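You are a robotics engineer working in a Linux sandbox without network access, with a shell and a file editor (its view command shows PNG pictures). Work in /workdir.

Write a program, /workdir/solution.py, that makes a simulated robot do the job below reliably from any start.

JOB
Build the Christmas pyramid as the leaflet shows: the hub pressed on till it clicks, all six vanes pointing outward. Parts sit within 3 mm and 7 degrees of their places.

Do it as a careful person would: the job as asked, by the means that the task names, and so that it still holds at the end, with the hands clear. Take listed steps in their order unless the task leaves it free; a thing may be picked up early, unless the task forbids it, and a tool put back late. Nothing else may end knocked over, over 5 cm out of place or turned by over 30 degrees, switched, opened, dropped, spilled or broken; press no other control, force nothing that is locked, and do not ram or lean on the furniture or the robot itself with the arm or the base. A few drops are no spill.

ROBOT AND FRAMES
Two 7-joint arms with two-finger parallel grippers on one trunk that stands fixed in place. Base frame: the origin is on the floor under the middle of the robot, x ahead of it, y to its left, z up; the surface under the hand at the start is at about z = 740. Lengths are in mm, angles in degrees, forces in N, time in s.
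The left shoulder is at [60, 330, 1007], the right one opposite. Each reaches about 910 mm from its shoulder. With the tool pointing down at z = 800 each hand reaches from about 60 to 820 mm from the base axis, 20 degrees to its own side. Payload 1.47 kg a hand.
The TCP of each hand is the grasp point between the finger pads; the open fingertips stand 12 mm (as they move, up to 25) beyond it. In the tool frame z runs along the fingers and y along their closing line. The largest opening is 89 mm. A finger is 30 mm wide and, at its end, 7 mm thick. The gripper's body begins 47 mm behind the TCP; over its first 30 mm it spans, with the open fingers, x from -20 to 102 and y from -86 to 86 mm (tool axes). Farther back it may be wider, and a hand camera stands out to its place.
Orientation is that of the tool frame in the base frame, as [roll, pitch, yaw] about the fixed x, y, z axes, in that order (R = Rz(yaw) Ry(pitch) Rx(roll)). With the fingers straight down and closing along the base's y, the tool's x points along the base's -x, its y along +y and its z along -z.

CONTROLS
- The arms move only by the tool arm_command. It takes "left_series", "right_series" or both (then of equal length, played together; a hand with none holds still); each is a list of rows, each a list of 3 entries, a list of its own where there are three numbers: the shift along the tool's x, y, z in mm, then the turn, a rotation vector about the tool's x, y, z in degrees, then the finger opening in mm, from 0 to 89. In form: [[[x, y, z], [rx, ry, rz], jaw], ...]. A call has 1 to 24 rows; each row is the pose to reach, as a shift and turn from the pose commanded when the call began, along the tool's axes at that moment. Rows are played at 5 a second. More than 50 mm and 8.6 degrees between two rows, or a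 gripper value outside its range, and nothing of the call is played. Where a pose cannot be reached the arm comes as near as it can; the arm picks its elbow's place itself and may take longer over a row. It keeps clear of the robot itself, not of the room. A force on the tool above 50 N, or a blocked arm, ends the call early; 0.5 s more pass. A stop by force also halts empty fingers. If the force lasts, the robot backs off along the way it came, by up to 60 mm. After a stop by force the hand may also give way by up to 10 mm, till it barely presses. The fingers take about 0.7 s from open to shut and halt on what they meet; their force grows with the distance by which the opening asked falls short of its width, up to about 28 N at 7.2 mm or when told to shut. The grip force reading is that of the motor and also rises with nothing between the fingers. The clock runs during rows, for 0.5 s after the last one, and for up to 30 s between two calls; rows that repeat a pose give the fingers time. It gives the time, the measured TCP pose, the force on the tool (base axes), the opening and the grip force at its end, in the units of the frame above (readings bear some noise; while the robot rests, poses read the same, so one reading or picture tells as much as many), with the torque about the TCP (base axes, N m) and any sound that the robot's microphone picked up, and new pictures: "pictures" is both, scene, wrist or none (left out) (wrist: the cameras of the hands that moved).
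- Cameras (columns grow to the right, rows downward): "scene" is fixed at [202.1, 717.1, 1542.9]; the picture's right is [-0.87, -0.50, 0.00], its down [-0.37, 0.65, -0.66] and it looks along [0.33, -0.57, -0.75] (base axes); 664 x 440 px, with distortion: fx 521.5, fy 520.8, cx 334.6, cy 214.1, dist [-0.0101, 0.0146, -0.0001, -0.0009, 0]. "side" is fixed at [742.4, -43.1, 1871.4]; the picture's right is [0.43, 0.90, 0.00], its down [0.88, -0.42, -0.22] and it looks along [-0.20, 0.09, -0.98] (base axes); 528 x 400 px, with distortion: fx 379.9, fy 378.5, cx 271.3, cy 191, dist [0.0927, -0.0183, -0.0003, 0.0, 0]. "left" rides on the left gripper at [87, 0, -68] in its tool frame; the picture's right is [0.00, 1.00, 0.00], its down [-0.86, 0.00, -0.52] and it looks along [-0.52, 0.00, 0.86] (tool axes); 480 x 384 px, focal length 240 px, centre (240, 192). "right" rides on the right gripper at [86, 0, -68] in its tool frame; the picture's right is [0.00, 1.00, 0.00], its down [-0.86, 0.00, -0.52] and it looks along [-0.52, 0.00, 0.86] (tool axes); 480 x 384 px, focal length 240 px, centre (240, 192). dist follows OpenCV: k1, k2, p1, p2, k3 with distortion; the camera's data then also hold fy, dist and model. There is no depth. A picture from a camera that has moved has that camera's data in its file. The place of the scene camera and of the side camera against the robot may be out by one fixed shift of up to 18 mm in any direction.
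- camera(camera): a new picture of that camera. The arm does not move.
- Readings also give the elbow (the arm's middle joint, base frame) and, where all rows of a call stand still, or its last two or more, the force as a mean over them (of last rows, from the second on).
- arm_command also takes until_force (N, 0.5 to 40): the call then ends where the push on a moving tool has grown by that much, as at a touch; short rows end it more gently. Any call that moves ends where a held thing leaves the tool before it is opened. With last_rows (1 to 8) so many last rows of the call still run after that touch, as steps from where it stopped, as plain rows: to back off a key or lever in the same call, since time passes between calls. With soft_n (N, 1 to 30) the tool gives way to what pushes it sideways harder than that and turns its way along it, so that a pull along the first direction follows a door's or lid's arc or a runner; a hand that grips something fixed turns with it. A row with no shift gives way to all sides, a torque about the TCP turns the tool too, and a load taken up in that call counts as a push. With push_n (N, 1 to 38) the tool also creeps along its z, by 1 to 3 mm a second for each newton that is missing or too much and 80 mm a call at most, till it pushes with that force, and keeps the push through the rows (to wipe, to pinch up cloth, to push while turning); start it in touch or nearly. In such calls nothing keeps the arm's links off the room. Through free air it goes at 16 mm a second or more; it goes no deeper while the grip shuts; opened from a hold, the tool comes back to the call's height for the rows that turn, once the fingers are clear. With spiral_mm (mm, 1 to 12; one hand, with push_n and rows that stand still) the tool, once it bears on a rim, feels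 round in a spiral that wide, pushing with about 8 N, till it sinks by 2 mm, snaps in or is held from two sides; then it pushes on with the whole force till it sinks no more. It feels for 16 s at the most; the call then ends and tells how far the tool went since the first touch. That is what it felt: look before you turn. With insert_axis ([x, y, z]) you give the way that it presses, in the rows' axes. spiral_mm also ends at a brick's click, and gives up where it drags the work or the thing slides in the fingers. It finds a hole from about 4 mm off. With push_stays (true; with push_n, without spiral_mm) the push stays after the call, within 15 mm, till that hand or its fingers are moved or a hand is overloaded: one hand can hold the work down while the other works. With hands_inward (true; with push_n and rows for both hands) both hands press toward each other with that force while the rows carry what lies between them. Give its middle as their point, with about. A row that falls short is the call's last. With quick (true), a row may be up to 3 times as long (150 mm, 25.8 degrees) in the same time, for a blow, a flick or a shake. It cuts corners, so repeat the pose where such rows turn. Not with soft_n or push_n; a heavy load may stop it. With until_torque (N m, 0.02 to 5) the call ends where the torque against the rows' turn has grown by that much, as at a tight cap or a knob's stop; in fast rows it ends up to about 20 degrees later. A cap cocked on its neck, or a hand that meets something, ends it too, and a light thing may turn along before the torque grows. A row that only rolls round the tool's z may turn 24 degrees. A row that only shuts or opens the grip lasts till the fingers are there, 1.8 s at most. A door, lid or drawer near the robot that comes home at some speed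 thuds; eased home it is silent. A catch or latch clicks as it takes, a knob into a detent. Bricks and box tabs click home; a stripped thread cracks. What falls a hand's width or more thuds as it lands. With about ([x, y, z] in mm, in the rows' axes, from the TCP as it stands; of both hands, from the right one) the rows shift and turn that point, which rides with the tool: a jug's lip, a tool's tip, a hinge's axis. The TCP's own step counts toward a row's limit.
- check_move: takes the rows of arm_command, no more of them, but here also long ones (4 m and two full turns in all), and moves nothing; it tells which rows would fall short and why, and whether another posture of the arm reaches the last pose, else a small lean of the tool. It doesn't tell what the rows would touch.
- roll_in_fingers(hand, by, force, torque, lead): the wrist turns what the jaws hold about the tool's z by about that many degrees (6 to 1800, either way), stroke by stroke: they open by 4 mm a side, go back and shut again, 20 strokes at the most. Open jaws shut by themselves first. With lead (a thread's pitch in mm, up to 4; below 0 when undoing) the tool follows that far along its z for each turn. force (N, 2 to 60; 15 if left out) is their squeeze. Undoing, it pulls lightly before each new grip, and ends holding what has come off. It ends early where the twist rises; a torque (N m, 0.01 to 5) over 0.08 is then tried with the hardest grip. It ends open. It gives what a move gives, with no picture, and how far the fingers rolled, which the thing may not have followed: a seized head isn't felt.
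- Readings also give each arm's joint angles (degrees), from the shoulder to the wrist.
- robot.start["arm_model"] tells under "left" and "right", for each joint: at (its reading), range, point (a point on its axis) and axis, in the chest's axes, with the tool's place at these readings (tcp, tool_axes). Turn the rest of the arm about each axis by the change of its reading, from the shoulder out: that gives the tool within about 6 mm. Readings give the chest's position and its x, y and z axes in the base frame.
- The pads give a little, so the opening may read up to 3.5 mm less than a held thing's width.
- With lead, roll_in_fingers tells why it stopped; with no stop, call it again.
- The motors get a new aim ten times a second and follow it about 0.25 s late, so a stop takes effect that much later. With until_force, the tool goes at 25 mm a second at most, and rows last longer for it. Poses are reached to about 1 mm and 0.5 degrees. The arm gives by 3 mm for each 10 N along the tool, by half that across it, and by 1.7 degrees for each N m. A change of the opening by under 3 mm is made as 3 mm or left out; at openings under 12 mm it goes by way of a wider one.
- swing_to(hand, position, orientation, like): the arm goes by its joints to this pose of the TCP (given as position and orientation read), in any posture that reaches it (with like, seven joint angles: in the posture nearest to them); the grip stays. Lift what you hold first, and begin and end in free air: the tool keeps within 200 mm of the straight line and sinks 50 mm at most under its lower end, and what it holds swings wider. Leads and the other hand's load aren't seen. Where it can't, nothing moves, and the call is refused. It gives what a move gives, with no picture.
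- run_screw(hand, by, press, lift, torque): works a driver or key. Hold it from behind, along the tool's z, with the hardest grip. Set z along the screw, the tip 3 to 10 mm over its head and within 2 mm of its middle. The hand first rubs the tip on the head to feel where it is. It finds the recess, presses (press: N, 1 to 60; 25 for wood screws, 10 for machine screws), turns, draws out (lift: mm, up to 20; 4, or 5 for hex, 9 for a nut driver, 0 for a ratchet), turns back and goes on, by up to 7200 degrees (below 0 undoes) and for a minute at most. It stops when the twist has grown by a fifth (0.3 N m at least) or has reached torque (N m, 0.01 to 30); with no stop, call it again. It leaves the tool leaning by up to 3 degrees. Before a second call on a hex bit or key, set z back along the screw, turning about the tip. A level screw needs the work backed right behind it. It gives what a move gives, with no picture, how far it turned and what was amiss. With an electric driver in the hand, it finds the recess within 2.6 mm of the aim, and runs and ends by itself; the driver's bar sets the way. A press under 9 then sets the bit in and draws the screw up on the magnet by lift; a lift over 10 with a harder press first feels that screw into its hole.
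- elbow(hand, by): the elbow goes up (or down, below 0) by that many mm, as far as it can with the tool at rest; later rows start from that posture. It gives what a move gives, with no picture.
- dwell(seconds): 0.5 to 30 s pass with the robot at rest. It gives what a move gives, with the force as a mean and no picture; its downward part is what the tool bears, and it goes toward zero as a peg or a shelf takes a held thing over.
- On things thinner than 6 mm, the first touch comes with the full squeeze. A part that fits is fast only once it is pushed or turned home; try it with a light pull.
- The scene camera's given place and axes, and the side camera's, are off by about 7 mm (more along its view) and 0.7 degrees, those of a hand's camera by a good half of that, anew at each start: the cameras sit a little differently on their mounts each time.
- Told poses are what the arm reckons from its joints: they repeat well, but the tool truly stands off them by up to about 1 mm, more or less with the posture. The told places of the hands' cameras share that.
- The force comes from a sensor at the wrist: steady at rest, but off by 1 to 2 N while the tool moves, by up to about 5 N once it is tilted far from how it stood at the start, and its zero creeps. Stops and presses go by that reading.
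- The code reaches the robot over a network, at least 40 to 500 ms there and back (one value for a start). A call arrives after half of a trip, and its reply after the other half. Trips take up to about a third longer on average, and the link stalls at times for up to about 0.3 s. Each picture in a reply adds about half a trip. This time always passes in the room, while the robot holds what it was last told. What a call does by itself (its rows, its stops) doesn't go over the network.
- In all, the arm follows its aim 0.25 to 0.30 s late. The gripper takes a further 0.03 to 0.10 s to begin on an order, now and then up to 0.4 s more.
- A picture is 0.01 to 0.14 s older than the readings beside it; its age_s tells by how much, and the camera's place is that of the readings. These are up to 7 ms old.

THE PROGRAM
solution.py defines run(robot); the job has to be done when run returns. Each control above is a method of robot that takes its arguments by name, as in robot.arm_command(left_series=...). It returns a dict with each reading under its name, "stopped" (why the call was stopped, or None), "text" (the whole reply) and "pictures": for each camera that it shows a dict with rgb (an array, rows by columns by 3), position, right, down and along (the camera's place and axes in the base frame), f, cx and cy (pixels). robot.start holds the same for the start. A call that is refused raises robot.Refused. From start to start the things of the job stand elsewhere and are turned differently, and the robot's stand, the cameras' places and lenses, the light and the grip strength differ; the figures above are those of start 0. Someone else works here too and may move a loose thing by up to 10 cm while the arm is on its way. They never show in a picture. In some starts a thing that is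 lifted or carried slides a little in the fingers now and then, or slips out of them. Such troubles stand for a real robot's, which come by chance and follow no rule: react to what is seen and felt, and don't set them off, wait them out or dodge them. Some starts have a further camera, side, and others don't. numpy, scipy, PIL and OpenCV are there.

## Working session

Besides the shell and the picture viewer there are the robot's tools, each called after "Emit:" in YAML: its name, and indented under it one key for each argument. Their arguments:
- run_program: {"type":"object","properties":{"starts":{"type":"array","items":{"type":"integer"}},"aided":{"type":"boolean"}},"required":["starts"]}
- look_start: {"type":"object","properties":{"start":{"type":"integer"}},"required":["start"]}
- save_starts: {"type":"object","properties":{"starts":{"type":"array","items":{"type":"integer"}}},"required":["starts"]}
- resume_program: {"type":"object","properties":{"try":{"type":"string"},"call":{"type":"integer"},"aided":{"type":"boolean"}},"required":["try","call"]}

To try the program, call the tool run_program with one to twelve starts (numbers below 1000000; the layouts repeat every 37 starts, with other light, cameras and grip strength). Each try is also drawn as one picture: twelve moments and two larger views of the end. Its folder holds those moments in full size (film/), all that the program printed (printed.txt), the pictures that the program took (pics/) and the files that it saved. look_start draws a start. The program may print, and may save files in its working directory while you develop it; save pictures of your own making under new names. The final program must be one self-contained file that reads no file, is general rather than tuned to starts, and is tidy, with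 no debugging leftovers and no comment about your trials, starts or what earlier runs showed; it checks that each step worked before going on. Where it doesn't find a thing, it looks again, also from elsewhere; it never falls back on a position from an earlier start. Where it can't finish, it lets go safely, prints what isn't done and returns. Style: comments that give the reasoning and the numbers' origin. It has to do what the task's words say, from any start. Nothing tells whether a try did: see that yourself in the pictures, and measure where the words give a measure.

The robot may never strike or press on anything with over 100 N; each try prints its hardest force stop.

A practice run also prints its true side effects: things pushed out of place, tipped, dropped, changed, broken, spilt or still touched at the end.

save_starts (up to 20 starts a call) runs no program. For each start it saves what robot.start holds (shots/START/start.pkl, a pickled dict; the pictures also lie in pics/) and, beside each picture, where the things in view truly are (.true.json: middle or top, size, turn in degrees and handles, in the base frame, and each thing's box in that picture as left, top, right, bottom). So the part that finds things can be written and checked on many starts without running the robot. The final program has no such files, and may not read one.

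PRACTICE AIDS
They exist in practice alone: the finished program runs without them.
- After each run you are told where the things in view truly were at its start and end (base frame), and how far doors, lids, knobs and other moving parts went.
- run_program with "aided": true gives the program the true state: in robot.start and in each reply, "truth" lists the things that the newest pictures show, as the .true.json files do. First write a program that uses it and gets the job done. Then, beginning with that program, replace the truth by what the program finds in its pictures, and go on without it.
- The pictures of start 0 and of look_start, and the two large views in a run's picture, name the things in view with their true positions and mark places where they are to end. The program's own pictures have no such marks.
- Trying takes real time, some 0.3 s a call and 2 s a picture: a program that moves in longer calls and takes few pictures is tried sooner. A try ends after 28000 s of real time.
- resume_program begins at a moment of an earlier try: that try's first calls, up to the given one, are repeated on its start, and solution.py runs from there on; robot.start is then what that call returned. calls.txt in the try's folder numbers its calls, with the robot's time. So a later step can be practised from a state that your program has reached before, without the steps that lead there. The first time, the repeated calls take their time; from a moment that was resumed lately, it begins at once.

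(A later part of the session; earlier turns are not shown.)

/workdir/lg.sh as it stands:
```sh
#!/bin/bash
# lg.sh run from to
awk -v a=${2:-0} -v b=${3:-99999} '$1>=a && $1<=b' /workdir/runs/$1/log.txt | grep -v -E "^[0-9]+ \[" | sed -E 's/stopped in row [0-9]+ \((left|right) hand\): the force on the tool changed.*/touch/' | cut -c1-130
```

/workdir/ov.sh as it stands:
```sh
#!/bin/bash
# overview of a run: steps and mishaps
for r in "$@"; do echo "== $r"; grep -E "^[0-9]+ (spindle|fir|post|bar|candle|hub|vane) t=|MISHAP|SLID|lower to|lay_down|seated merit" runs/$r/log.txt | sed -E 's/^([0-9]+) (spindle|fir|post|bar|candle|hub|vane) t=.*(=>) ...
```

Emit:
run_program:
  starts: [1,18,3,25,30,16,31,32,33,34,35,36]

```text
start 1: the program ran to its end; ended at 2195 s after 1197 calls; force stops 2, the hardest at 67 N; side effects: none; picture: runs/017_start1/film.png
truly, at the start (base frame, mm): pyramid base middle [716.0, -42.0, 760.0], turned -102.0 degrees; platter spindle middle [882.0, 252.0, 833.0], turned 71.0 degrees; little fir middle [606.0, 352.0, 770.0], turned 153.0 degrees; little fir middle [522.0, 164.0, 770.0], turned -160.0 degrees; little fir middle [746.0, 352.0, 770.0], turned -63.0 degrees; turned post middle [723.0, 210.0, 822.0], turned -90.0 degrees; turned post middle [723.0, 150.0, 822.0], turned -90.0 degrees; red bridge bar middle [562.0, -3.0, 748.0], turned -93.0 degrees; red candle middle [613.0, 270.0, 781.0], turned -90.0 degrees; red candle middle [613.0, 210.0, 781.0], turned -90.0 degrees; red candle middle [613.0, 150.0, 781.0], turned -90.0 degrees; red candle middle [668.0, 270.0, 781.0], turned -90.0 degrees; wooden vane middle [872.0, -44.0, 749.0], turned 83.0 degrees; wooden vane middle [758.0, -205.0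, 759.0], turned -166.0 degrees; wooden vane middle [914.0, -381.0, 749.0], turned -91.0 degrees; wooden vane middle [703.0, -387.0, 768.0], turned -90.0 degrees
truly, at the end (base frame, mm): pyramid base middle [643.0, -24.0, 760.0], turned -100.0 degrees; platter spindle middle [643.0, -23.0, 839.0], turned 102.0 degrees; little fir middle [633.0, -55.0, 802.0], turned -178.0 degrees; little fir middle [676.0, -16.0, 801.0], turned 171.0 degrees; little fir middle [621.0, 1.0, 801.0], turned -37.0 degrees; turned post middle [631.0, -97.0, 824.0], turned 2.0 degrees; turned post middle [655.0, 49.0, 824.0], turned -138.0 degrees; red bridge bar middle [643.0, -23.0, 892.0], turned -100.0 degrees; red candle middle [717.0, 29.0, 802.0], turned 3.0 degrees; red candle middle [591.0, 50.0, 802.0], turned -129.0 degrees; red candle middle [949.0, -80.0, 747.0], turned 174.0 degrees; red candle middle [570.0, -77.0, 802.0], turned -1.0 degrees; wooden vane middle [576.0, -261.0, 749.0], turned 150.0 degrees; wooden vane middle [758.0, -205.0, 759.0], turned -166.0 degrees; wooden vane middle [914.0, -381.0, 749.0], turned -91.0 degrees; wooden vane middle [685.0, 23.0, 956.0], turned 46.0 degrees
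Trying again: the post is not where it was.
Trying again: the left arm was stopped on its way: stopped (left hand): the held thing left the tool; the commanded pose is now the measured one.
Trying again: the post is not where it was.
Trying again: the post is not where it was.
Trying again: the right arm was stopped on its way: stopped (right hand): the force on the tool passed its limit at 67 N (the readings are from after the stop); the commanded pose is now the measured one.
Trying again: the right arm was stopped on its way: stopped (right hand): the force on the tool passed its limit at 50 N (the readings are from after the stop); the commanded pose is now the measured one.
Trying again: something is no longer where it was.
Trying again: the hub is not where it was.
Trying again: the hub is not where it was.
Trying again: the candle cannot be gripped where it seems to lie.
Trying again: the candle cannot be gripped where it seems to lie.
Trying again: the candle cannot be gripped where it seems to lie.
Trying again: the candle cannot be gripped where it seems to lie.
Trying again: the candle cannot be gripped where it seems to lie.
Trying again: the candle cannot be gripped where it seems to lie.
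Trying again: the candle cannot be gripped where it seems to lie.
Trying again: the candle cannot be gripped where it seems to lie.
Trying again: the candle cannot be gripped where it seems to lie.
Trying again: the candle cannot be gripped where it seems to lie.
Trying again: the candle cannot be gripped where it seems to lie.
Trying again: the candle cannot be gripped where it seems to lie.
Trying again: the candle cannot be gripped where it seems to lie.
Trying again: the candle cannot be gripped where it seems to lie.
Trying again: the candle cannot be gripped where it seems to lie.
Trying again: the candle cannot be gripped where it seems to lie.
Trying again: the candle cannot be gripped where it seems to lie.
Not done: candle, vane

start 18: the program ran to its end; ended at 1566 s after 1062 calls; force stops 0; side effects: none; picture: runs/017_start18/film.png
truly, at the start (base frame, mm): pyramid base middle [678.0, 76.0, 760.0], turned 109.0 degrees; platter spindle middle [772.0, 274.0, 833.0], turned -171.0 degrees; little fir middle [577.0, 452.0, 770.0], turned 102.0 degrees; little fir middle [445.0, 431.0, 770.0], turned -35.0 degrees; little fir middle [443.0, 175.0, 770.0], turned 146.0 degrees; turned post middle [623.0, 310.0, 822.0], turned -90.0 degrees; turned post middle [623.0, 250.0, 822.0], turned -90.0 degrees; red bridge bar middle [493.0, 2.0, 748.0], turned -69.0 degrees; red candle middle [513.0, 370.0, 781.0], turned -90.0 degrees; red candle middle [513.0, 310.0, 781.0], turned -90.0 degrees; red candle middle [513.0, 250.0, 781.0], turned -90.0 degrees; red candle middle [568.0, 370.0, 781.0], turned -90.0 degrees; wooden vane middle [612.0, -74.0, 749.0], turned -7.0 degrees; wooden vane middle [885.0, -247.0, 749.0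], turned -44.0 degrees; wooden vane middle [783.0, -123.0, 749.0], turned -109.0 degrees; wooden vane middle [525.0, -291.0, 750.0], turned -83.0 degrees
truly, at the end (base frame, mm): pyramid base middle [638.0, 80.0, 760.0], turned 112.0 degrees; platter spindle middle [638.0, 80.0, 839.0], turned -126.0 degrees; little fir middle [668.0, 93.0, 801.0], turned -137.0 degrees; little fir middle [612.0, 100.0, 801.0], turned 93.0 degrees; little fir middle [634.0, 48.0, 801.0], turned 88.0 degrees; turned post middle [610.0, 149.0, 824.0], turned -109.0 degrees; turned post middle [666.0, 12.0, 824.0], turned -104.0 degrees; red bridge bar middle [638.0, 80.0, 892.0], turned 112.0 degrees; red candle middle [554.0, 115.0, 802.0], turned -148.0 degrees; red candle middle [603.0, -3.0, 802.0], turned 111.0 degrees; red candle middle [721.0, 46.0, 802.0], turned -34.0 degrees; red candle middle [672.0, 164.0, 802.0], turned -85.0 degrees; wooden vane middle [578.0, 86.0, 956.0], turned 174.0 degrees; wooden vane middle [603.0, 30.0, 956.0], turned -126.0 degrees; wooden vane middle [664.0, 24.0, 956.0], turned -66.0 degrees; wooden vane middle [614.0, 136.0, 956.0], turned 114.0 degrees
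Trying again: the bar has slid in the fingers.
The pyramid is built.

start 3: the program ran to its end; ended at 1943 s after 1299 calls; force stops 0; side effects: none; picture: runs/017_start3/film.png
truly, at the start (base frame, mm): pyramid base middle [645.0, 13.0, 760.0], turned -111.0 degrees; platter spindle middle [787.0, 311.0, 833.0], turned 58.0 degrees; little fir middle [448.0, 414.0, 770.0], turned 149.0 degrees; little fir middle [423.0, 215.0, 751.0], turned -108.0 degrees; little fir middle [671.0, 387.0, 770.0], turned 0.0 degrees; turned post middle [623.0, 260.0, 822.0], turned -90.0 degrees; turned post middle [623.0, 200.0, 822.0], turned -90.0 degrees; red bridge bar middle [469.0, 50.0, 748.0], turned -79.0 degrees; red candle middle [513.0, 320.0, 781.0], turned -90.0 degrees; red candle middle [513.0, 260.0, 781.0], turned -90.0 degrees; red candle middle [513.0, 200.0, 781.0], turned -90.0 degrees; red candle middle [568.0, 320.0, 781.0], turned -90.0 degrees; wooden vane middle [737.0, -144.0, 756.0], turned 173.0 degrees; wooden vane middle [460.0, -331.0, 749.0], turned 123.0 degrees; wooden vane middle [549.0, -233.0, 750.0], turned -102.0 degrees; wooden vane middle [478.0, -236.0, 749.0], turned -20.0 degrees
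truly, at the end (base frame, mm): pyramid base middle [629.0, 16.0, 760.0], turned -106.0 degrees; platter spindle middle [629.0, 16.0, 839.0], turned 74.0 degrees; little fir middle [621.0, 48.0, 801.0], turned 71.0 degrees; little fir middle [660.0, 7.0, 801.0], turned -131.0 degrees; little fir middle [605.0, -6.0, 801.0], turned -78.0 degrees; turned post middle [609.0, -55.0, 824.0], turned -98.0 degrees; turned post middle [649.0, 88.0, 824.0], turned -93.0 degrees; red bridge bar middle [629.0, 16.0, 892.0], turned -105.0 degrees; red candle middle [585.0, 95.0, 802.0], turned 118.0 degrees; red candle middle [550.0, -28.0, 802.0], turned -133.0 degrees; red candle middle [673.0, -62.0, 802.0], turned -82.0 degrees; red candle middle [708.0, 61.0, 802.0], turned 135.0 degrees; wooden vane middle [658.0, 70.0, 956.0], turned 62.0 degrees; wooden vane middle [600.0, -38.0, 956.0], turned -118.0 degrees; wooden vane middle [661.0, -36.0, 956.0], turned -58.0 degrees; wooden vane middle [596.0, 69.0, 956.0], turned 122.0 degrees
Trying again: the fir has slid in the fingers.
Trying again: the fir could not be brought to a seat as it was held.
Trying again: the fir could not be brought to a seat as it was held.
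Trying again: the bar does not find its hole.
Trying again: the bar could not be brought to a seat as it was held.
The pyramid is built.

start 25: the program ran to its end; ended at 1531 s after 1148 calls; force stops 0; side effects: none; picture: runs/017_start25/film.png
truly, at the start (base frame, mm): pyramid base middle [451.0, -70.0, 760.0], turned 13.0 degrees; platter spindle middle [674.0, 168.0, 825.0], turned -115.0 degrees; little fir middle [263.0, 114.0, 770.0], turned 11.0 degrees; little fir middle [629.0, -52.0, 770.0], turned 123.0 degrees; little fir middle [288.0, 207.0, 751.0], turned -88.0 degrees; turned post middle [480.0, 150.0, 822.0], turned -90.0 degrees; turned post middle [481.0, 90.0, 822.0], turned -90.0 degrees; red bridge bar middle [286.0, -88.0, 748.0], turned 96.0 degrees; red candle middle [370.0, 209.0, 781.0], turned -90.0 degrees; red candle middle [370.0, 149.0, 781.0], turned -90.0 degrees; red candle middle [371.0, 89.0, 781.0], turned -90.0 degrees; red candle middle [425.0, 210.0, 781.0], turned -90.0 degrees; wooden vane middle [406.0, -239.0, 749.0], turned 146.0 degrees; wooden vane middle [643.0, -552.0, 761.0], turned 119.0 degrees; wooden vane middle [342.0, -325.0, 749.0], turned 1.0 degrees; wooden vane middle [351.0, -437.0, 749.0], turned -5.0 degrees
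truly, at the end (base frame, mm): pyramid base middle [451.0, -70.0, 760.0], turned 13.0 degrees; platter spindle middle [451.0, -70.0, 839.0], turned 132.0 degrees; little fir middle [475.0, -48.0, 801.0], turned 90.0 degrees; little fir middle [458.0, -102.0, 801.0], turned -176.0 degrees; little fir middle [420.0, -60.0, 801.0], turned -52.0 degrees; turned post middle [523.0, -54.0, 824.0], turned -109.0 degrees; turned post middle [379.0, -86.0, 824.0], turned -118.0 degrees; red bridge bar middle [451.0, -71.0, 892.0], turned 13.0 degrees; red candle middle [403.0, -146.0, 802.0], turned 119.0 degrees; red candle middle [527.0, -118.0, 802.0], turned -129.0 degrees; red candle middle [500.0, 6.0, 802.0], turned -31.0 degrees; red candle middle [374.0, -22.0, 802.0], turned 32.0 degrees; wooden vane middle [409.0, -26.0, 956.0], turned 133.0 degrees; wooden vane middle [511.0, -56.0, 956.0], turned 13.0 degrees; wooden vane middle [493.0, -115.0, 956.0], turned -47.0 degrees; wooden vane middle [469.0, -12.0, 956.0], turned 73.0 degrees
The pyramid is built.

start 30: the program ran to its end; ended at 1571 s after 1200 calls; force stops 0; side effects: none; picture: runs/017_start30/film.png
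truly, at the start (base frame, mm): pyramid base middle [641.0, 0.0, 760.0], turned -61.0 degrees; platter spindle middle [739.0, 428.0, 825.0], turned 49.0 degrees; little fir middle [405.0, 292.0, 770.0], turned -31.0 degrees; little fir middle [552.0, 417.0, 770.0], turned 177.0 degrees; little fir middle [433.0, 94.0, 770.0], turned 141.0 degrees; turned post middle [598.0, 262.0, 822.0], turned -83.0 degrees; turned post middle [605.0, 202.0, 822.0], turned -83.0 degrees; red bridge bar middle [434.0, -27.0, 748.0], turned -115.0 degrees; red candle middle [481.0, 308.0, 781.0], turned -83.0 degrees; red candle middle [489.0, 248.0, 781.0], turned -83.0 degrees; red candle middle [496.0, 189.0, 781.0], turned -83.0 degrees; red candle middle [536.0, 315.0, 781.0], turned -83.0 degrees; wooden vane middle [447.0, -362.0, 749.0], turned -155.0 degrees; wooden vane middle [745.0, -186.0, 749.0], turned 96.0 degrees; wooden vane middle [810.0, -289.0, 749.0], turned 124.0 degrees; wooden vane middle [657.0, -438.0, 750.0], turned -13.0 degrees
truly, at the end (base frame, mm): pyramid base middle [641.0, 0.0, 760.0], turned -61.0 degrees; platter spindle middle [641.0, 0.0, 839.0], turned -2.0 degrees; little fir middle [614.0, 17.0, 801.0], turned 125.0 degrees; little fir middle [670.0, 15.0, 801.0], turned 95.0 degrees; little fir middle [640.0, -33.0, 801.0], turned 97.0 degrees; turned post middle [606.0, 65.0, 824.0], turned -115.0 degrees; turned post middle [677.0, -65.0, 824.0], turned -103.0 degrees; red bridge bar middle [642.0, -1.0, 892.0], turned -61.0 degrees; red candle middle [555.0, 25.0, 802.0], turned -148.0 degrees; red candle middle [616.0, -87.0, 802.0], turned 113.0 degrees; red candle middle [729.0, -26.0, 802.0], turned -1.0 degrees; red candle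 middle [667.0, 87.0, 802.0], turned -67.0 degrees; wooden vane middle [613.0, 54.0, 956.0], turned 118.0 degrees; wooden vane middle [580.0, 1.0, 956.0], turned 178.0 degrees; wooden vane middle [610.0, -53.0, 956.0], turned -122.0 degrees; wooden vane middle [671.0, -54.0, 956.0], turned -62.0 degrees
Trying again: the spindle is not to be found.
Trying again: the spindle is not to be found.
The pyramid is built.

start 16: the program ran to its end; ended at 1637 s after 1186 calls; force stops 0; side effects: none; picture: runs/017_start16/film.png
truly, at the start (base frame, mm): pyramid base middle [648.0, -58.0, 760.0], turned -86.0 degrees; platter spindle middle [670.0, 369.0, 833.0], turned 133.0 degrees; little fir middle [520.0, 54.0, 751.0], turned -177.0 degrees; little fir middle [553.0, 394.0, 770.0], turned 114.0 degrees; little fir middle [688.0, 79.0, 770.0], turned -86.0 degrees; turned post middle [619.0, 199.0, 822.0], turned -89.0 degrees; turned post middle [621.0, 139.0, 822.0], turned -89.0 degrees; red bridge bar middle [461.0, -3.0, 748.0], turned -83.0 degrees; red candle middle [508.0, 257.0, 781.0], turned -89.0 degrees; red candle middle [509.0, 197.0, 781.0], turned -89.0 degrees; red candle middle [511.0, 137.0, 781.0], turned -89.0 degrees; red candle middle [563.0, 258.0, 781.0], turned -89.0 degrees; wooden vane middle [635.0, -216.0, 749.0], turned -37.0 degrees; wooden vane middle [485.0, -367.0, 749.0], turned 162.0 degrees; wooden vane middle [810.0, 39.0, 749.0], turned 89.0 degrees; wooden vane middle [581.0, -504.0, 759.0], turned 110.0 degrees
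truly, at the end (base frame, mm): pyramid base middle [648.0, -58.0, 760.0], turned -86.0 degrees; platter spindle middle [648.0, -58.0, 839.0], turned 94.0 degrees; little fir middle [630.0, -31.0, 801.0], turned -82.0 degrees; little fir middle [634.0, -87.0, 801.0], turned -128.0 degrees; little fir middle [681.0, -55.0, 801.0], turned -13.0 degrees; turned post middle [643.0, 16.0, 824.0], turned -72.0 degrees; turned post middle [654.0, -132.0, 824.0], turned -142.0 degrees; red bridge bar middle [649.0, -58.0, 892.0], turned -86.0 degrees; red candle middle [707.0, 10.0, 802.0], turned -82.0 degrees; red candle middle [590.0, -127.0, 802.0], turned -145.0 degrees; red candle middle [717.0, -116.0, 802.0], turned 122.0 degrees; red candle middle [580.0, 1.0, 802.0], turned -109.0 degrees; wooden vane middle [599.0, -94.0, 956.0], turned -143.0 degrees; wooden vane middle [697.0, -21.0, 956.0], turned 37.0 degrees; wooden vane middle [641.0, 3.0, 956.0], turned 97.0 degrees; wooden vane middle [705.0, -82.0, 956.0], turned -23.0 degrees
Trying again: the fingers met something on their way to the bar.
Trying again: the bar is not where it was.
The pyramid is built.

start 31: the program ran to its end; ended at 1517 s after 1062 calls; force stops 0; side effects: none; picture: runs/017_start31/film.png
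truly, at the start (base frame, mm): pyramid base middle [684.0, -17.0, 760.0], turned -109.0 degrees; platter spindle middle [794.0, 255.0, 833.0], turned 169.0 degrees; little fir middle [558.0, 364.0, 770.0], turned 157.0 degrees; little fir middle [605.0, 355.0, 770.0], turned 152.0 degrees; little fir middle [422.0, 193.0, 751.0], turned 86.0 degrees; turned post middle [623.0, 210.0, 822.0], turned -90.0 degrees; turned post middle [623.0, 150.0, 822.0], turned -90.0 degrees; red bridge bar middle [500.0, -7.0, 748.0], turned 109.0 degrees; red candle middle [513.0, 270.0, 781.0], turned -90.0 degrees; red candle middle [513.0, 210.0, 781.0], turned -90.0 degrees; red candle middle [513.0, 150.0, 781.0], turned -90.0 degrees; red candle middle [568.0, 270.0, 781.0], turned -90.0 degrees; wooden vane middle [740.0, -227.0, 760.0], turned -97.0 degrees; wooden vane middle [668.0, -257.0, 768.0], turned -90.0 degrees; wooden vane middle [503.0, -439.0, 749.0], turned -48.0 degrees; wooden vane middle [469.0, -306.0, 749.0], turned -153.0 degrees
truly, at the end (base frame, mm): pyramid base middle [642.0, -12.0, 760.0], turned -124.0 degrees; platter spindle middle [642.0, -11.0, 839.0], turned 178.0 degrees; little fir middle [670.0, -29.0, 801.0], turned -165.0 degrees; little fir middle [644.0, 21.0, 801.0], turned 122.0 degrees; little fir middle [613.0, -27.0, 801.0], turned -21.0 degrees; turned post middle [684.0, 49.0, 824.0], turned -129.0 degrees; turned post middle [601.0, -73.0, 824.0], turned -123.0 degrees; red bridge bar middle [643.0, -11.0, 892.0], turned 56.0 degrees; red candle middle [553.0, -28.0, 802.0], turned 162.0 degrees; red candle middle [626.0, 77.0, 802.0], turned 138.0 degrees; red candle middle [731.0, 5.0, 802.0], turned -141.0 degrees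; red candle middle [659.0, -101.0, 802.0], turned -45.0 degrees; wooden vane middle [669.0, -66.0, 956.0], turned -64.0 degrees; wooden vane middle [677.0, 40.0, 956.0], turned 56.0 degrees; wooden vane middle [581.0, -7.0, 956.0], turned 176.0 degrees; wooden vane middle [616.0, 44.0, 956.0], turned 116.0 degrees
The pyramid is built.

start 32: the program ran to its end; ended at 1722 s after 1051 calls; force stops 0; side effects: none; picture: runs/017_start32/film.png
truly, at the start (base frame, mm): pyramid base middle [657.0, 31.0, 760.0], turned -177.0 degrees; platter spindle middle [726.0, 402.0, 833.0], turned -59.0 degrees; little fir middle [495.0, 140.0, 770.0], turned 118.0 degrees; little fir middle [729.0, 207.0, 770.0], turned 79.0 degrees; little fir middle [651.0, 164.0, 770.0], turned -141.0 degrees; turned post middle [589.0, 346.0, 822.0], turned -87.0 degrees; turned post middle [593.0, 286.0, 822.0], turned -87.0 degrees; red bridge bar middle [466.0, 6.0, 748.0], turned -81.0 degrees; red candle middle [476.0, 399.0, 781.0], turned -87.0 degrees; red candle middle [479.0, 339.0, 781.0], turned -87.0 degrees; red candle middle [483.0, 279.0, 781.0], turned -87.0 degrees; red candle middle [531.0, 402.0, 781.0], turned -87.0 degrees; wooden vane middle [603.0, -157.0, 768.0], turned -90.0 degrees; wooden vane middle [556.0, -363.0, 749.0], turned 88.0 degrees; wooden vane middle [769.0, -223.0, 760.0], turned 153.0 degrees; wooden vane middle [503.0, -309.0, 749.0], turned -57.0 degrees
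truly, at the end (base frame, mm): pyramid base middle [657.0, 31.0, 760.0], turned -177.0 degrees; platter spindle middle [658.0, 31.0, 839.0], turned -121.0 degrees; little fir middle [630.0, 47.0, 801.0], turned 134.0 degrees; little fir middle [657.0, -2.0, 801.0], turned -147.0 degrees; little fir middle [686.0, 47.0, 801.0], turned -140.0 degrees; turned post middle [732.0, 35.0, 824.0], turned 80.0 degrees; turned post middle [584.0, 27.0, 824.0], turned -121.0 degrees; red bridge bar middle [658.0, 31.0, 892.0], turned -177.0 degrees; red candle middle [590.0, 91.0, 802.0], turned -4.0 degrees; red candle middle [597.0, -36.0, 802.0], turned -178.0 degrees; red candle middle [725.0, -30.0, 802.0], turned -84.0 degrees; red candle middle [718.0, 98.0, 802.0], turned -106.0 degrees; wooden vane middle [720.0, 29.0, 956.0], turned -1.0 degrees; wooden vane middle [597.0, 32.0, 956.0], turned 179.0 degrees; wooden vane middle [690.0, 83.0, 956.0], turned 59.0 degrees; wooden vane middle [627.0, -22.0, 956.0], turned -121.0 degrees
Trying again: the left arm finds no clear way.
The pyramid is built.

start 33: the program ran to its end; ended at 1439 s after 1128 calls; force stops 0; side effects: none; picture: runs/017_start33/film.png
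truly, at the start (base frame, mm): pyramid base middle [553.0, -64.0, 760.0], turned -84.0 degrees; platter spindle middle [429.0, 383.0, 833.0], turned -102.0 degrees; little fir middle [631.0, 364.0, 770.0], turned 93.0 degrees; little fir middle [445.0, 80.0, 770.0], turned -174.0 degrees; little fir middle [362.0, 140.0, 770.0], turned 80.0 degrees; turned post middle [558.0, 205.0, 822.0], turned -91.0 degrees; turned post middle [558.0, 145.0, 822.0], turned -91.0 degrees; red bridge bar middle [407.0, -45.0, 748.0], turned 80.0 degrees; red candle middle [449.0, 266.0, 781.0], turned -91.0 degrees; red candle middle [448.0, 206.0, 781.0], turned -91.0 degrees; red candle middle [448.0, 146.0, 781.0], turned -91.0 degrees; red candle middle [504.0, 266.0, 781.0], turned -91.0 degrees; wooden vane middle [533.0, -230.0, 760.0], turned -6.0 degrees; wooden vane middle [783.0, -258.0, 749.0], turned 99.0 degrees; wooden vane middle [703.0, -116.0, 749.0], turned 115.0 degrees; wooden vane middle [420.0, -324.0, 749.0], turned -162.0 degrees
truly, at the end (base frame, mm): pyramid base middle [553.0, -64.0, 760.0], turned -84.0 degrees; platter spindle middle [554.0, -64.0, 839.0], turned 96.0 degrees; little fir middle [586.0, -61.0, 801.0], turned 84.0 degrees; little fir middle [540.0, -94.0, 801.0], turned 166.0 degrees; little fir middle [535.0, -37.0, 801.0], turned -160.0 degrees; turned post middle [546.0, 10.0, 824.0], turned -135.0 degrees; turned post middle [561.0, -138.0, 824.0], turned -144.0 degrees; red bridge bar middle [554.0, -65.0, 892.0], turned -84.0 degrees; red candle middle [624.0, -121.0, 802.0], turned -41.0 degrees; red candle middle [484.0, -7.0, 802.0], turned -170.0 degrees; red candle middle [611.0, 6.0, 802.0], turned -118.0 degrees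; red candle middle [496.0, -134.0, 802.0], turned 127.0 degrees; wooden vane middle [604.0, -29.0, 956.0], turned 35.0 degrees; wooden vane middle [504.0, -100.0, 956.0], turned -145.0 degrees; wooden vane middle [498.0, -38.0, 956.0], turned 155.0 degrees; wooden vane middle [548.0, -3.0, 956.0], turned 95.0 degrees
Trying again: the bar does not find its hole.
Trying again: the bar could not be brought to a seat as it was held.
The pyramid is built.

start 34: the program ran to its end; ended at 1591 s after 1144 calls; force stops 0; side effects: none; picture: runs/017_start34/film.png
truly, at the start (base frame, mm): pyramid base middle [691.0, -48.0, 760.0], turned 65.0 degrees; platter spindle middle [782.0, 277.0, 833.0], turned -125.0 degrees; little fir middle [541.0, 359.0, 770.0], turned 67.0 degrees; little fir middle [440.0, 233.0, 770.0], turned -141.0 degrees; little fir middle [648.0, 390.0, 770.0], turned 45.0 degrees; turned post middle [643.0, 204.0, 822.0], turned -99.0 degrees; turned post middle [634.0, 145.0, 822.0], turned -99.0 degrees; red bridge bar middle [491.0, -69.0, 748.0], turned 73.0 degrees; red candle middle [544.0, 281.0, 781.0], turned -99.0 degrees; red candle middle [534.0, 222.0, 781.0], turned -99.0 degrees; red candle middle [525.0, 162.0, 781.0], turned -99.0 degrees; red candle middle [598.0, 272.0, 781.0], turned -99.0 degrees; wooden vane middle [802.0, -233.0, 749.0], turned 96.0 degrees; wooden vane middle [452.0, -319.0, 749.0], turned 88.0 degrees; wooden vane middle [733.0, -257.0, 768.0], turned -90.0 degrees; wooden vane middle [500.0, -434.0, 749.0], turned -109.0 degrees
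truly, at the end (base frame, mm): pyramid base middle [644.0, -38.0, 760.0], turned 84.0 degrees; platter spindle middle [644.0, -39.0, 839.0], turned -154.0 degrees; little fir middle [625.0, -66.0, 801.0], turned 88.0 degrees; little fir middle [676.0, -41.0, 801.0], turned -128.0 degrees; little fir middle [630.0, -9.0, 801.0], turned 38.0 degrees; turned post middle [636.0, -112.0, 824.0], turned -62.0 degrees; turned post middle [652.0, 35.0, 824.0], turned 17.0 degrees; red bridge bar middle [644.0, -39.0, 892.0], turned -96.0 degrees; red candle middle [701.0, -109.0, 802.0], turned -12.0 degrees; red candle middle [587.0, 32.0, 802.0], turned 127.0 degrees; red candle middle [714.0, 18.0, 802.0], turned 88.0 degrees; red candle middle [573.0, -95.0, 802.0], turned 125.0 degrees; wooden vane middle [637.0, -100.0, 956.0], turned -96.0 degrees; wooden vane middle [594.0, -3.0, 956.0], turned 144.0 degrees; wooden vane middle [693.0, -75.0, 956.0], turned -36.0 degrees; wooden vane middle [650.0, 22.0, 956.0], turned 84.0 degrees
Trying again: the bar is not where it was.
Trying again: the fingers met something on their way to the bar.
The pyramid is built.

start 35: the program ran to its end; ended at 1570 s after 1097 calls; force stops 1, the hardest at 50 N; side effects: none; picture: runs/017_start35/film.png
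truly, at the start (base frame, mm): pyramid base middle [626.0, 36.0, 760.0], turned -82.0 degrees; platter spindle middle [678.0, 415.0, 833.0], turned 158.0 degrees; little fir middle [587.0, 450.0, 770.0], turned 89.0 degrees; little fir middle [394.0, 382.0, 770.0], turned 180.0 degrees; little fir middle [466.0, 455.0, 751.0], turned 7.0 degrees; turned post middle [573.0, 310.0, 822.0], turned -90.0 degrees; turned post middle [573.0, 250.0, 822.0], turned -90.0 degrees; red bridge bar middle [430.0, 66.0, 748.0], turned 77.0 degrees; red candle middle [463.0, 370.0, 781.0], turned -90.0 degrees; red candle middle [463.0, 310.0, 781.0], turned -90.0 degrees; red candle middle [463.0, 250.0, 781.0], turned -90.0 degrees; red candle middle [518.0, 370.0, 781.0], turned -90.0 degrees; wooden vane middle [504.0, -153.0, 760.0], turned 16.0 degrees; wooden vane middle [593.0, -190.0, 768.0], turned -93.0 degrees; wooden vane middle [869.0, -209.0, 749.0], turned 6.0 degrees; wooden vane middle [427.0, -245.0, 749.0], turned -92.0 degrees
truly, at the end (base frame, mm): pyramid base middle [586.0, 84.0, 760.0], turned -64.0 degrees; platter spindle middle [586.0, 84.0, 839.0], turned 113.0 degrees; little fir middle [616.0, 97.0, 801.0], turned -130.0 degrees; little fir middle [582.0, 51.0, 801.0], turned 70.0 degrees; little fir middle [559.0, 104.0, 801.0], turned 4.0 degrees; turned post middle [618.0, 17.0, 824.0], turned 15.0 degrees; turned post middle [554.0, 150.0, 824.0], turned -75.0 degrees; red bridge bar middle [586.0, 83.0, 892.0], turned 116.0 degrees; red candle middle [501.0, 114.0, 802.0], turned -163.0 degrees; red candle middle [556.0, -2.0, 802.0], turned 141.0 degrees; red candle middle [654.0, 85.0, 779.0], turned 87.0 degrees; red candle middle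 [616.0, 169.0, 802.0], turned -33.0 degrees; wooden vane middle [647.0, 77.0, 956.0], turned -6.0 degrees; wooden vane middle [622.0, 133.0, 956.0], turned 54.0 degrees; wooden vane middle [437.0, -283.0, 750.0], turned 63.0 degrees; wooden vane middle [550.0, 34.0, 956.0], turned -126.0 degrees
Trying again: the vane is not where it was.
Trying again: the right arm was stopped on its way: stopped (right hand): the force on the tool passed its limit at 50 N (the readings are from after the stop); the commanded pose is now the measured one.
Trying again: the right arm was stopped on its way: stopped (left hand): the held thing left the tool; the commanded pose is now the measured one.
Trying again: the hub is not where it was.
Trying again: there is no room to put the vane down.
Trying again: there is no room to put the vane down.
Trying again: there is no room to put the vane down.
Trying again: there is no room to put the vane down.
Trying again: there is no room to put the vane down.
Trying again: there is no room to put the vane down.
Trying again: there is no room to put the vane down.
Trying again: there is no room to put the vane down.
Trying again: there is no room to put the vane down.
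Trying again: there is no room to put the vane down.
Trying again: there is no room to put the vane down.
Trying again: there is no room to put the vane down.
Trying again: there is no room to put the vane down.
Trying again: there is no room to put the vane down.
Trying again: there is no room to put the vane down.
Trying again: there is no room to put the vane down.
Trying again: there is no room to put the vane down.
Trying again: there is no room to put the vane down.
Trying again: there is no room to put the vane down.
Trying again: there is no room to put the vane down.
Trying again: there is no room to put the vane down.
Trying again: there is no room to put the vane down.
Trying again: there is no room to put the vane down.
Trying again: there is no room to put the vane down.
Trying again: there is no room to put the vane down.
Trying again: there is no room to put the vane down.
Trying again: there is no room to put the vane down.
Trying again: there is no room to put the vane down.
Trying again: there is no room to put the vane down.
Trying again: there is no room to put the vane down.
Trying again: there is no room to put the vane down.
Trying again: there is no room to put the vane down.
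Trying again: there is no room to put the vane down.
Trying again: there is no room to put the vane down.
Trying again: there is no room to put the vane down.
Trying again: there is no room to put the vane down.
Trying again: there is no room to put the vane down.
Trying again: there is no room to put the vane down.
Not done: vane

start 36: the program ran to its end; ended at 1812 s after 1096 calls; force stops 0; side effects: none; picture: runs/017_start36/film.png
truly, at the start (base frame, mm): pyramid base middle [461.0, -74.0, 760.0], turned 88.0 degrees; platter spindle middle [530.0, 150.0, 838.0], turned -87.0 degrees; little fir middle [389.0, 286.0, 770.0], turned -74.0 degrees; little fir middle [572.0, 332.0, 770.0], turned -140.0 degrees; little fir middle [237.0, 192.0, 770.0], turned 153.0 degrees; turned post middle [443.0, 146.0, 822.0], turned -87.0 degrees; turned post middle [446.0, 86.0, 822.0], turned -87.0 degrees; red bridge bar middle [244.0, -33.0, 748.0], turned -84.0 degrees; red candle middle [330.0, 201.0, 781.0], turned -87.0 degrees; red candle middle [333.0, 141.0, 781.0], turned -87.0 degrees; red candle middle [336.0, 81.0, 781.0], turned -87.0 degrees; red candle middle [385.0, 203.0, 781.0], turned -87.0 degrees; wooden vane middle [362.0, -216.0, 749.0], turned 169.0 degrees; wooden vane middle [544.0, -228.0, 749.0], turned -34.0 degrees; wooden vane middle [267.0, -383.0, 749.0], turned -145.0 degrees; wooden vane middle [266.0, -463.0, 749.0], turned 33.0 degrees
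truly, at the end (base frame, mm): pyramid base middle [461.0, -74.0, 760.0], turned 88.0 degrees; platter spindle middle [461.0, -74.0, 839.0], turned -152.0 degrees; little fir middle [445.0, -45.0, 801.0], turned -141.0 degrees; little fir middle [443.0, -103.0, 801.0], turned 52.0 degrees; little fir middle [493.0, -75.0, 801.0], turned 111.0 degrees; turned post middle [458.0, -148.0, 824.0], turned -168.0 degrees; turned post middle [463.0, 0.0, 824.0], turned -100.0 degrees; red bridge bar middle [461.0, -75.0, 892.0], turned -92.0 degrees; red candle middle [522.0, -141.0, 802.0], turned -105.0 degrees; red candle middle [527.0, -12.0, 802.0], turned -112.0 degrees; red candle middle [399.0, -8.0, 802.0], turned -13.0 degrees; red candle middle [394.0, -136.0, 802.0], turned 153.0 degrees; wooden vane middle [458.0, -14.0, 956.0], turned 92.0 degrees; wooden vane middle [406.0, -46.0, 956.0], turned 152.0 degrees; wooden vane middle [463.0, -136.0, 956.0], turned -88.0 degrees; wooden vane middle [512.0, -42.0, 956.0], turned 32.0 degrees
The pyramid is built.
```

```bash
cd /workdir; W=1100 ./ov.sh 017_start1 017_start35; grep -n "MISHAP" runs/017_start1/log.txt | head -10 | cut -c1-110;  grep -n "MISHAP" runs/017_start35/log.txt | head -5 | cut -c1-110
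```

```text
== 017_start1
LAY 58:spindle .(0.94) 112:fir .(0.86) 161:fir ..(0.80) 214:fir .(0.83) 264:post 269![post is not where it was] 284:post .(0.94) 328:post 333![left arm was stopped on its way: stopped (left hand): the held thing left the tool; the commanded pose is now the measured one] 336:post 341![post is not where it was] 355:post 359![post is not where it was] 374:post .(0.88) 425:bar ..(0.88) 518:candle ..(0.87) 583:candle .(0.83) 637:candle .(0.81) 680:candle 685:candle ...(0.82) 745:hub .(0.94) 808:vane .(0.88) 856:vane 878![right arm was stopped on its way: stopped (right hand): the force on the tool passed its limit at 67 N (the readings are from after the stop); the commanded pose is now the measured one] 888![right arm was stopped on its way: stopped (right hand): the force on the tool passed its limit at 50 N (the readings are from after the stop); the commanded pose is now the measured one] 897![something is no longer where it was] 920![hub is not where it was] 938![hub is not where it was] LAY 986:candle 986![candle cannot be gripped where it seems to lie] 1001:candle 1001![candle cann

== 017_start35
37:spindle .(0.95) 84:fir .(0.88) 128:fir .(0.87) 172:fir=> S .(0.83) 241:post .(0.87) 292:post ...(0.92) 358:bar ..(0.91) 418:candle .(0.89) 469:candle .(0.83) 519:candle .(0.82) 570:candle .(0.79) 613:hub .(0.97) 672:vane .(0.88) 716:vane .(0.92) 765:vane 774![vane is not where it was] 789:vane .(0.75) 836:vane=> .(0.82) 909:vane=> .(0.86) 986:vane=> 1006![right arm was stopped on its way: stopped (right hand): the force on the tool passed its limit at 50 N (the readings are from after the stop); the commanded pose is now the measured one] 1036![right arm was stopped on its way: stopped (left hand): the held thing left the tool; the commanded pose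 is now the measured one] 1042![hub is not where it was] 1058![there is no room to put the vane down] 1059![there is no room to put the vane down] 1060![there is no room to put the vane down] 1061![there is no room to put the vane down] 1062![there is no room to put the vane down] 1063![there is no room to put the vane down] 1064![there is no room to put the vane down] 1065![there is no room to put the vane down] 1066![there is no room to 

91:269 MISHAP the post is not where it was
115:333 MISHAP the left arm was stopped on its way: stopped (left hand): the held thing left the tool; the com
118:341 MISHAP the post is not where it was
125:359 MISHAP the post is not where it was
324:878 MISHAP the right arm was stopped on its way: stopped (right hand): the force on the tool passed its li
330:888 MISHAP the right arm was stopped on its way: stopped (right hand): the force on the tool passed its li
337:897 MISHAP something is no longer where it was
346:920 MISHAP the hub is not where it was
355:938 MISHAP the hub is not where it was
368:986 MISHAP the candle cannot be gripped where it seems to lie
287:774 MISHAP the vane is not where it was
371:1006 MISHAP the right arm was stopped on its way: stopped (right hand): the force on the tool passed its l
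381:1036 MISHAP the right arm was stopped on its way: stopped (left hand): the held thing left the tool; the c
386:1042 MISHAP the hub is not where it was
393:1058 MISHAP there is no room to put the vane down
```

View /workdir/runs/017_start1/film.png

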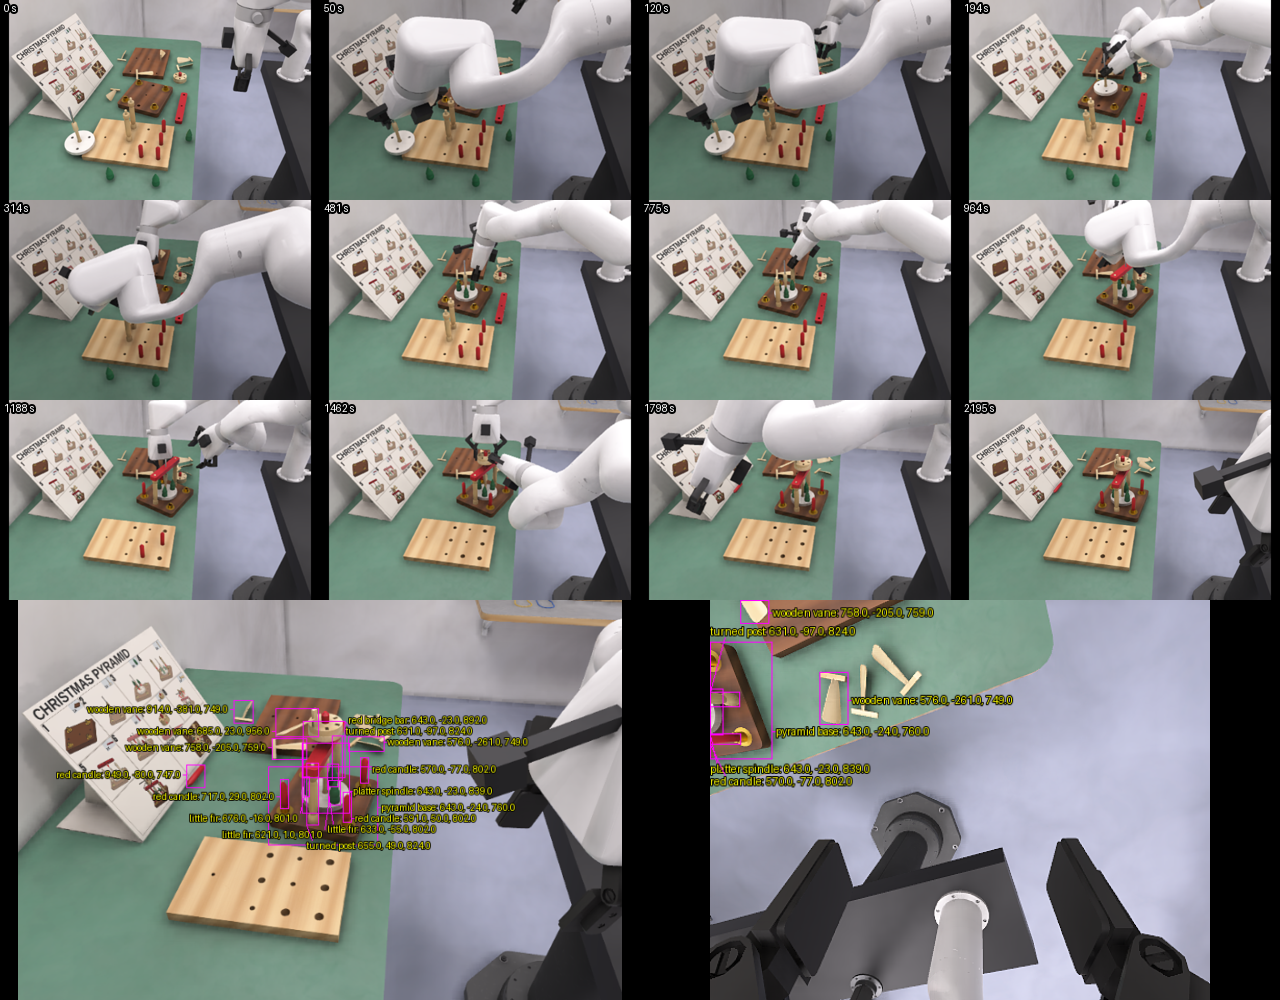

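```bash
cd /workdir && ./lg.sh 017_start1 850 900; ./lg.sh 017_start35 984 1045; cat raw.py
```

```text
851 work [0.96 0.89] unsure 0.31 0.21 slip [ 0.3 0. -0.5 0.5 -0.4 0.3] h 0.5
856 seated merit 0.88 [-0.3 -0.1 0.5] [ 0.4 3.7 -0.2]
856 vane t=1574 cpu 135 4.6 rw9l90t8(0.7,0.5)-rw9l90t90(0.7,3.4) [ 573. -320. 749.] tilt 86
861 confirm vane merit 0.86 moved 1.4
864 confirm vane merit 0.90 moved 0.8
867 reach_in short 0.6 [ 0. 0. -0.1]
868 pinch width 9.2 of 8.8 [-0.1 0.1 -0.1]
872 held merit 0.86 [ 0.4 0.2 0.2 -0.4 -0.5 0. ] width 9.2
872 deliver 3.3 rw9l90t8(0.0,0.0)-rw9l90t90(0.0,3.3)
876 rotor 0.85 -> 0.85 503 [0.6 0.2]
876 host [0.83] [-0.4 -0.1 -0.2 -0. -0. -0. ] eye [-39. 223. 59.]
878 ! r stopped (right hand): the force on the tool passed its limit at 67 N (the readings are fro
878 MISHAP the right arm was stopped on its way: stopped (right hand): the force on the tool passed its limit at 67 N (the reading
883 held merit 0.89 [-0.1 0.1 -0.2 0.1 0.2 -0.2] width 8.8
883 deliver 2.9 rw9l90t65(0.0,0.0)-rw9l90t89(0.0,2.9)
887 rotor 0.91 -> 0.91 686 [ 1.9 13.7]
887 host [0.93] [-0.1 -0.2 0.1 -0. 0. -0.5] eye [-34. 197. 249.]
888 ! r stopped (right hand): the force on the tool passed its limit at 50 N (the readings are fro
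888 MISHAP the right arm was stopped on its way: stopped (right hand): the force on the tool passed its limit at 50 N (the reading
893 held merit 0.89 [-0.1 0.2 0.1 0.1 0. -0.1] width 8.8
893 deliver 2.7 rw9l90t73(0.0,0.0)-rw9l90t90(0.0,2.7)
897 rotor 0.54 -> 0.68 478 [31.7 26.1]
897 host [0.77] [ 2.3 -0.3 0.2 0. 0. 3.3] eye [-53. 299. 76.]
897 review base support 0.07 length 400
897 review candle support 0.01 length 84
897 MISHAP something is no longer where it was
986 seated merit 0.86 [-0.2 0. 0.3] [-0.1 3. -0.2]
986 vane t=1303 cpu 163 6.5 rw2l-140t56(1.2,2.0)=>lw6l0t0(0.1,1.8) [ 868. -211. 751.] tilt 87
991 confirm vane merit 0.87 moved 4.6
994 confirm vane merit 0.76 moved 1.9
997 reach_in short 0.6 [1.1 0.1 0.9]
998 pinch width 2.4 of 2.4 [1.2 0.1 1.4]
1002 held merit 0.68 [-0.4 -0.1 -0.4 0.4 -0.4 -0.1] width 2.4
1002 deliver 3.4 rw2l-140t59(0.0,0.0)=>lw6l0t0(0.1,1.8)
1006 ! r stopped (right hand): the force on the tool passed its limit at 50 N (the readings are fro
1006 MISHAP the right arm was stopped on its way: stopped (right hand): the force on the tool passed its limit at 50 N (the readin
1012 held merit 0.63 [-0.2 -0.2 -0.1 0.3 0. -0.3] width 2.4
1012 deliver 3.9 rw2l-140t72(0.0,0.0)=>lw6l-60t60(0.2,2.2)
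1019 held merit 0.84 [-0.4 0.1 -0.8 0.1 -1.4 0.1] width 2.4
1023 taker sees 0.88 [ 0.2 0.5 -0.7 0.1 -0.1 0.3]
1026 reach_in short 0.4 [ 0.9 -1.7 -0.6]
1027 pinch width 6.1 of 5.8 [ 0.9 -1.5 -0.2]
1034 held merit 0.85 [ 0.6 -0.1 -0.7 0.1 0.5 0.1] width 6.1
1034 deliver 2.0 lw6l-60t67(0.0,0.0)-lw6l-60t61(0.0,2.0)
1036 ! r stopped (left hand): the held thing left the tool; the commanded pose is now the measured thud
1036 MISHAP the right arm was stopped on its way: stopped (left hand): the held thing left the tool; the commanded pose is now the
1038 held merit 0.01 [-0.1 0. -0.1 0.1 0.4 0.1] width 6.1
1038 deliver 2.0 lw6l-60t67(0.0,0.0)-lw6l-60t61(0.0,2.0)
1042 rotor 0.18 -> 0.18 631 [9.9 1.9]
1042 host [0.05] [ 0.9 -0.1 0.2 -0. 0. -0.7] eye [-141. -245. 138.]
1042 MISHAP the hub is not where it was
1043 held merit 0.01 [-0.1 0. -0.1 0.1 0.4 0.1] width 6.1
1043 search [] [629.45 34.45 943.71]
"""raw.py run n n n ... : the raw pictures taken just before those calls"""
import sys
from rp import *
def raws(run,ns):
    rec=load(run);ims=[];L=[]
    for n in ns:
        out=[]
        while rec[n][0] not in('camera',): n-=1
        while rec[n][0] in('camera','dwell'): out=[n]*(rec[n][0]=='camera')+out;n-=1
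        for c in out: ims.append(unpack(rec[c][2])['pictures'][rec[c][1]['camera']]['rgb'][...,::-1].copy());L.append(f'{run[4:]} {c}')
    return ims,L
if __name__=='__main__':
    ims=[];L=[];run=None
    for a in sys.argv[1:]:
        if 'start' in a: run=a
        else: i,l=raws(run,[int(a)]);ims+=i;L+=l
    sheet(ims,labels=L,width=1940)
```

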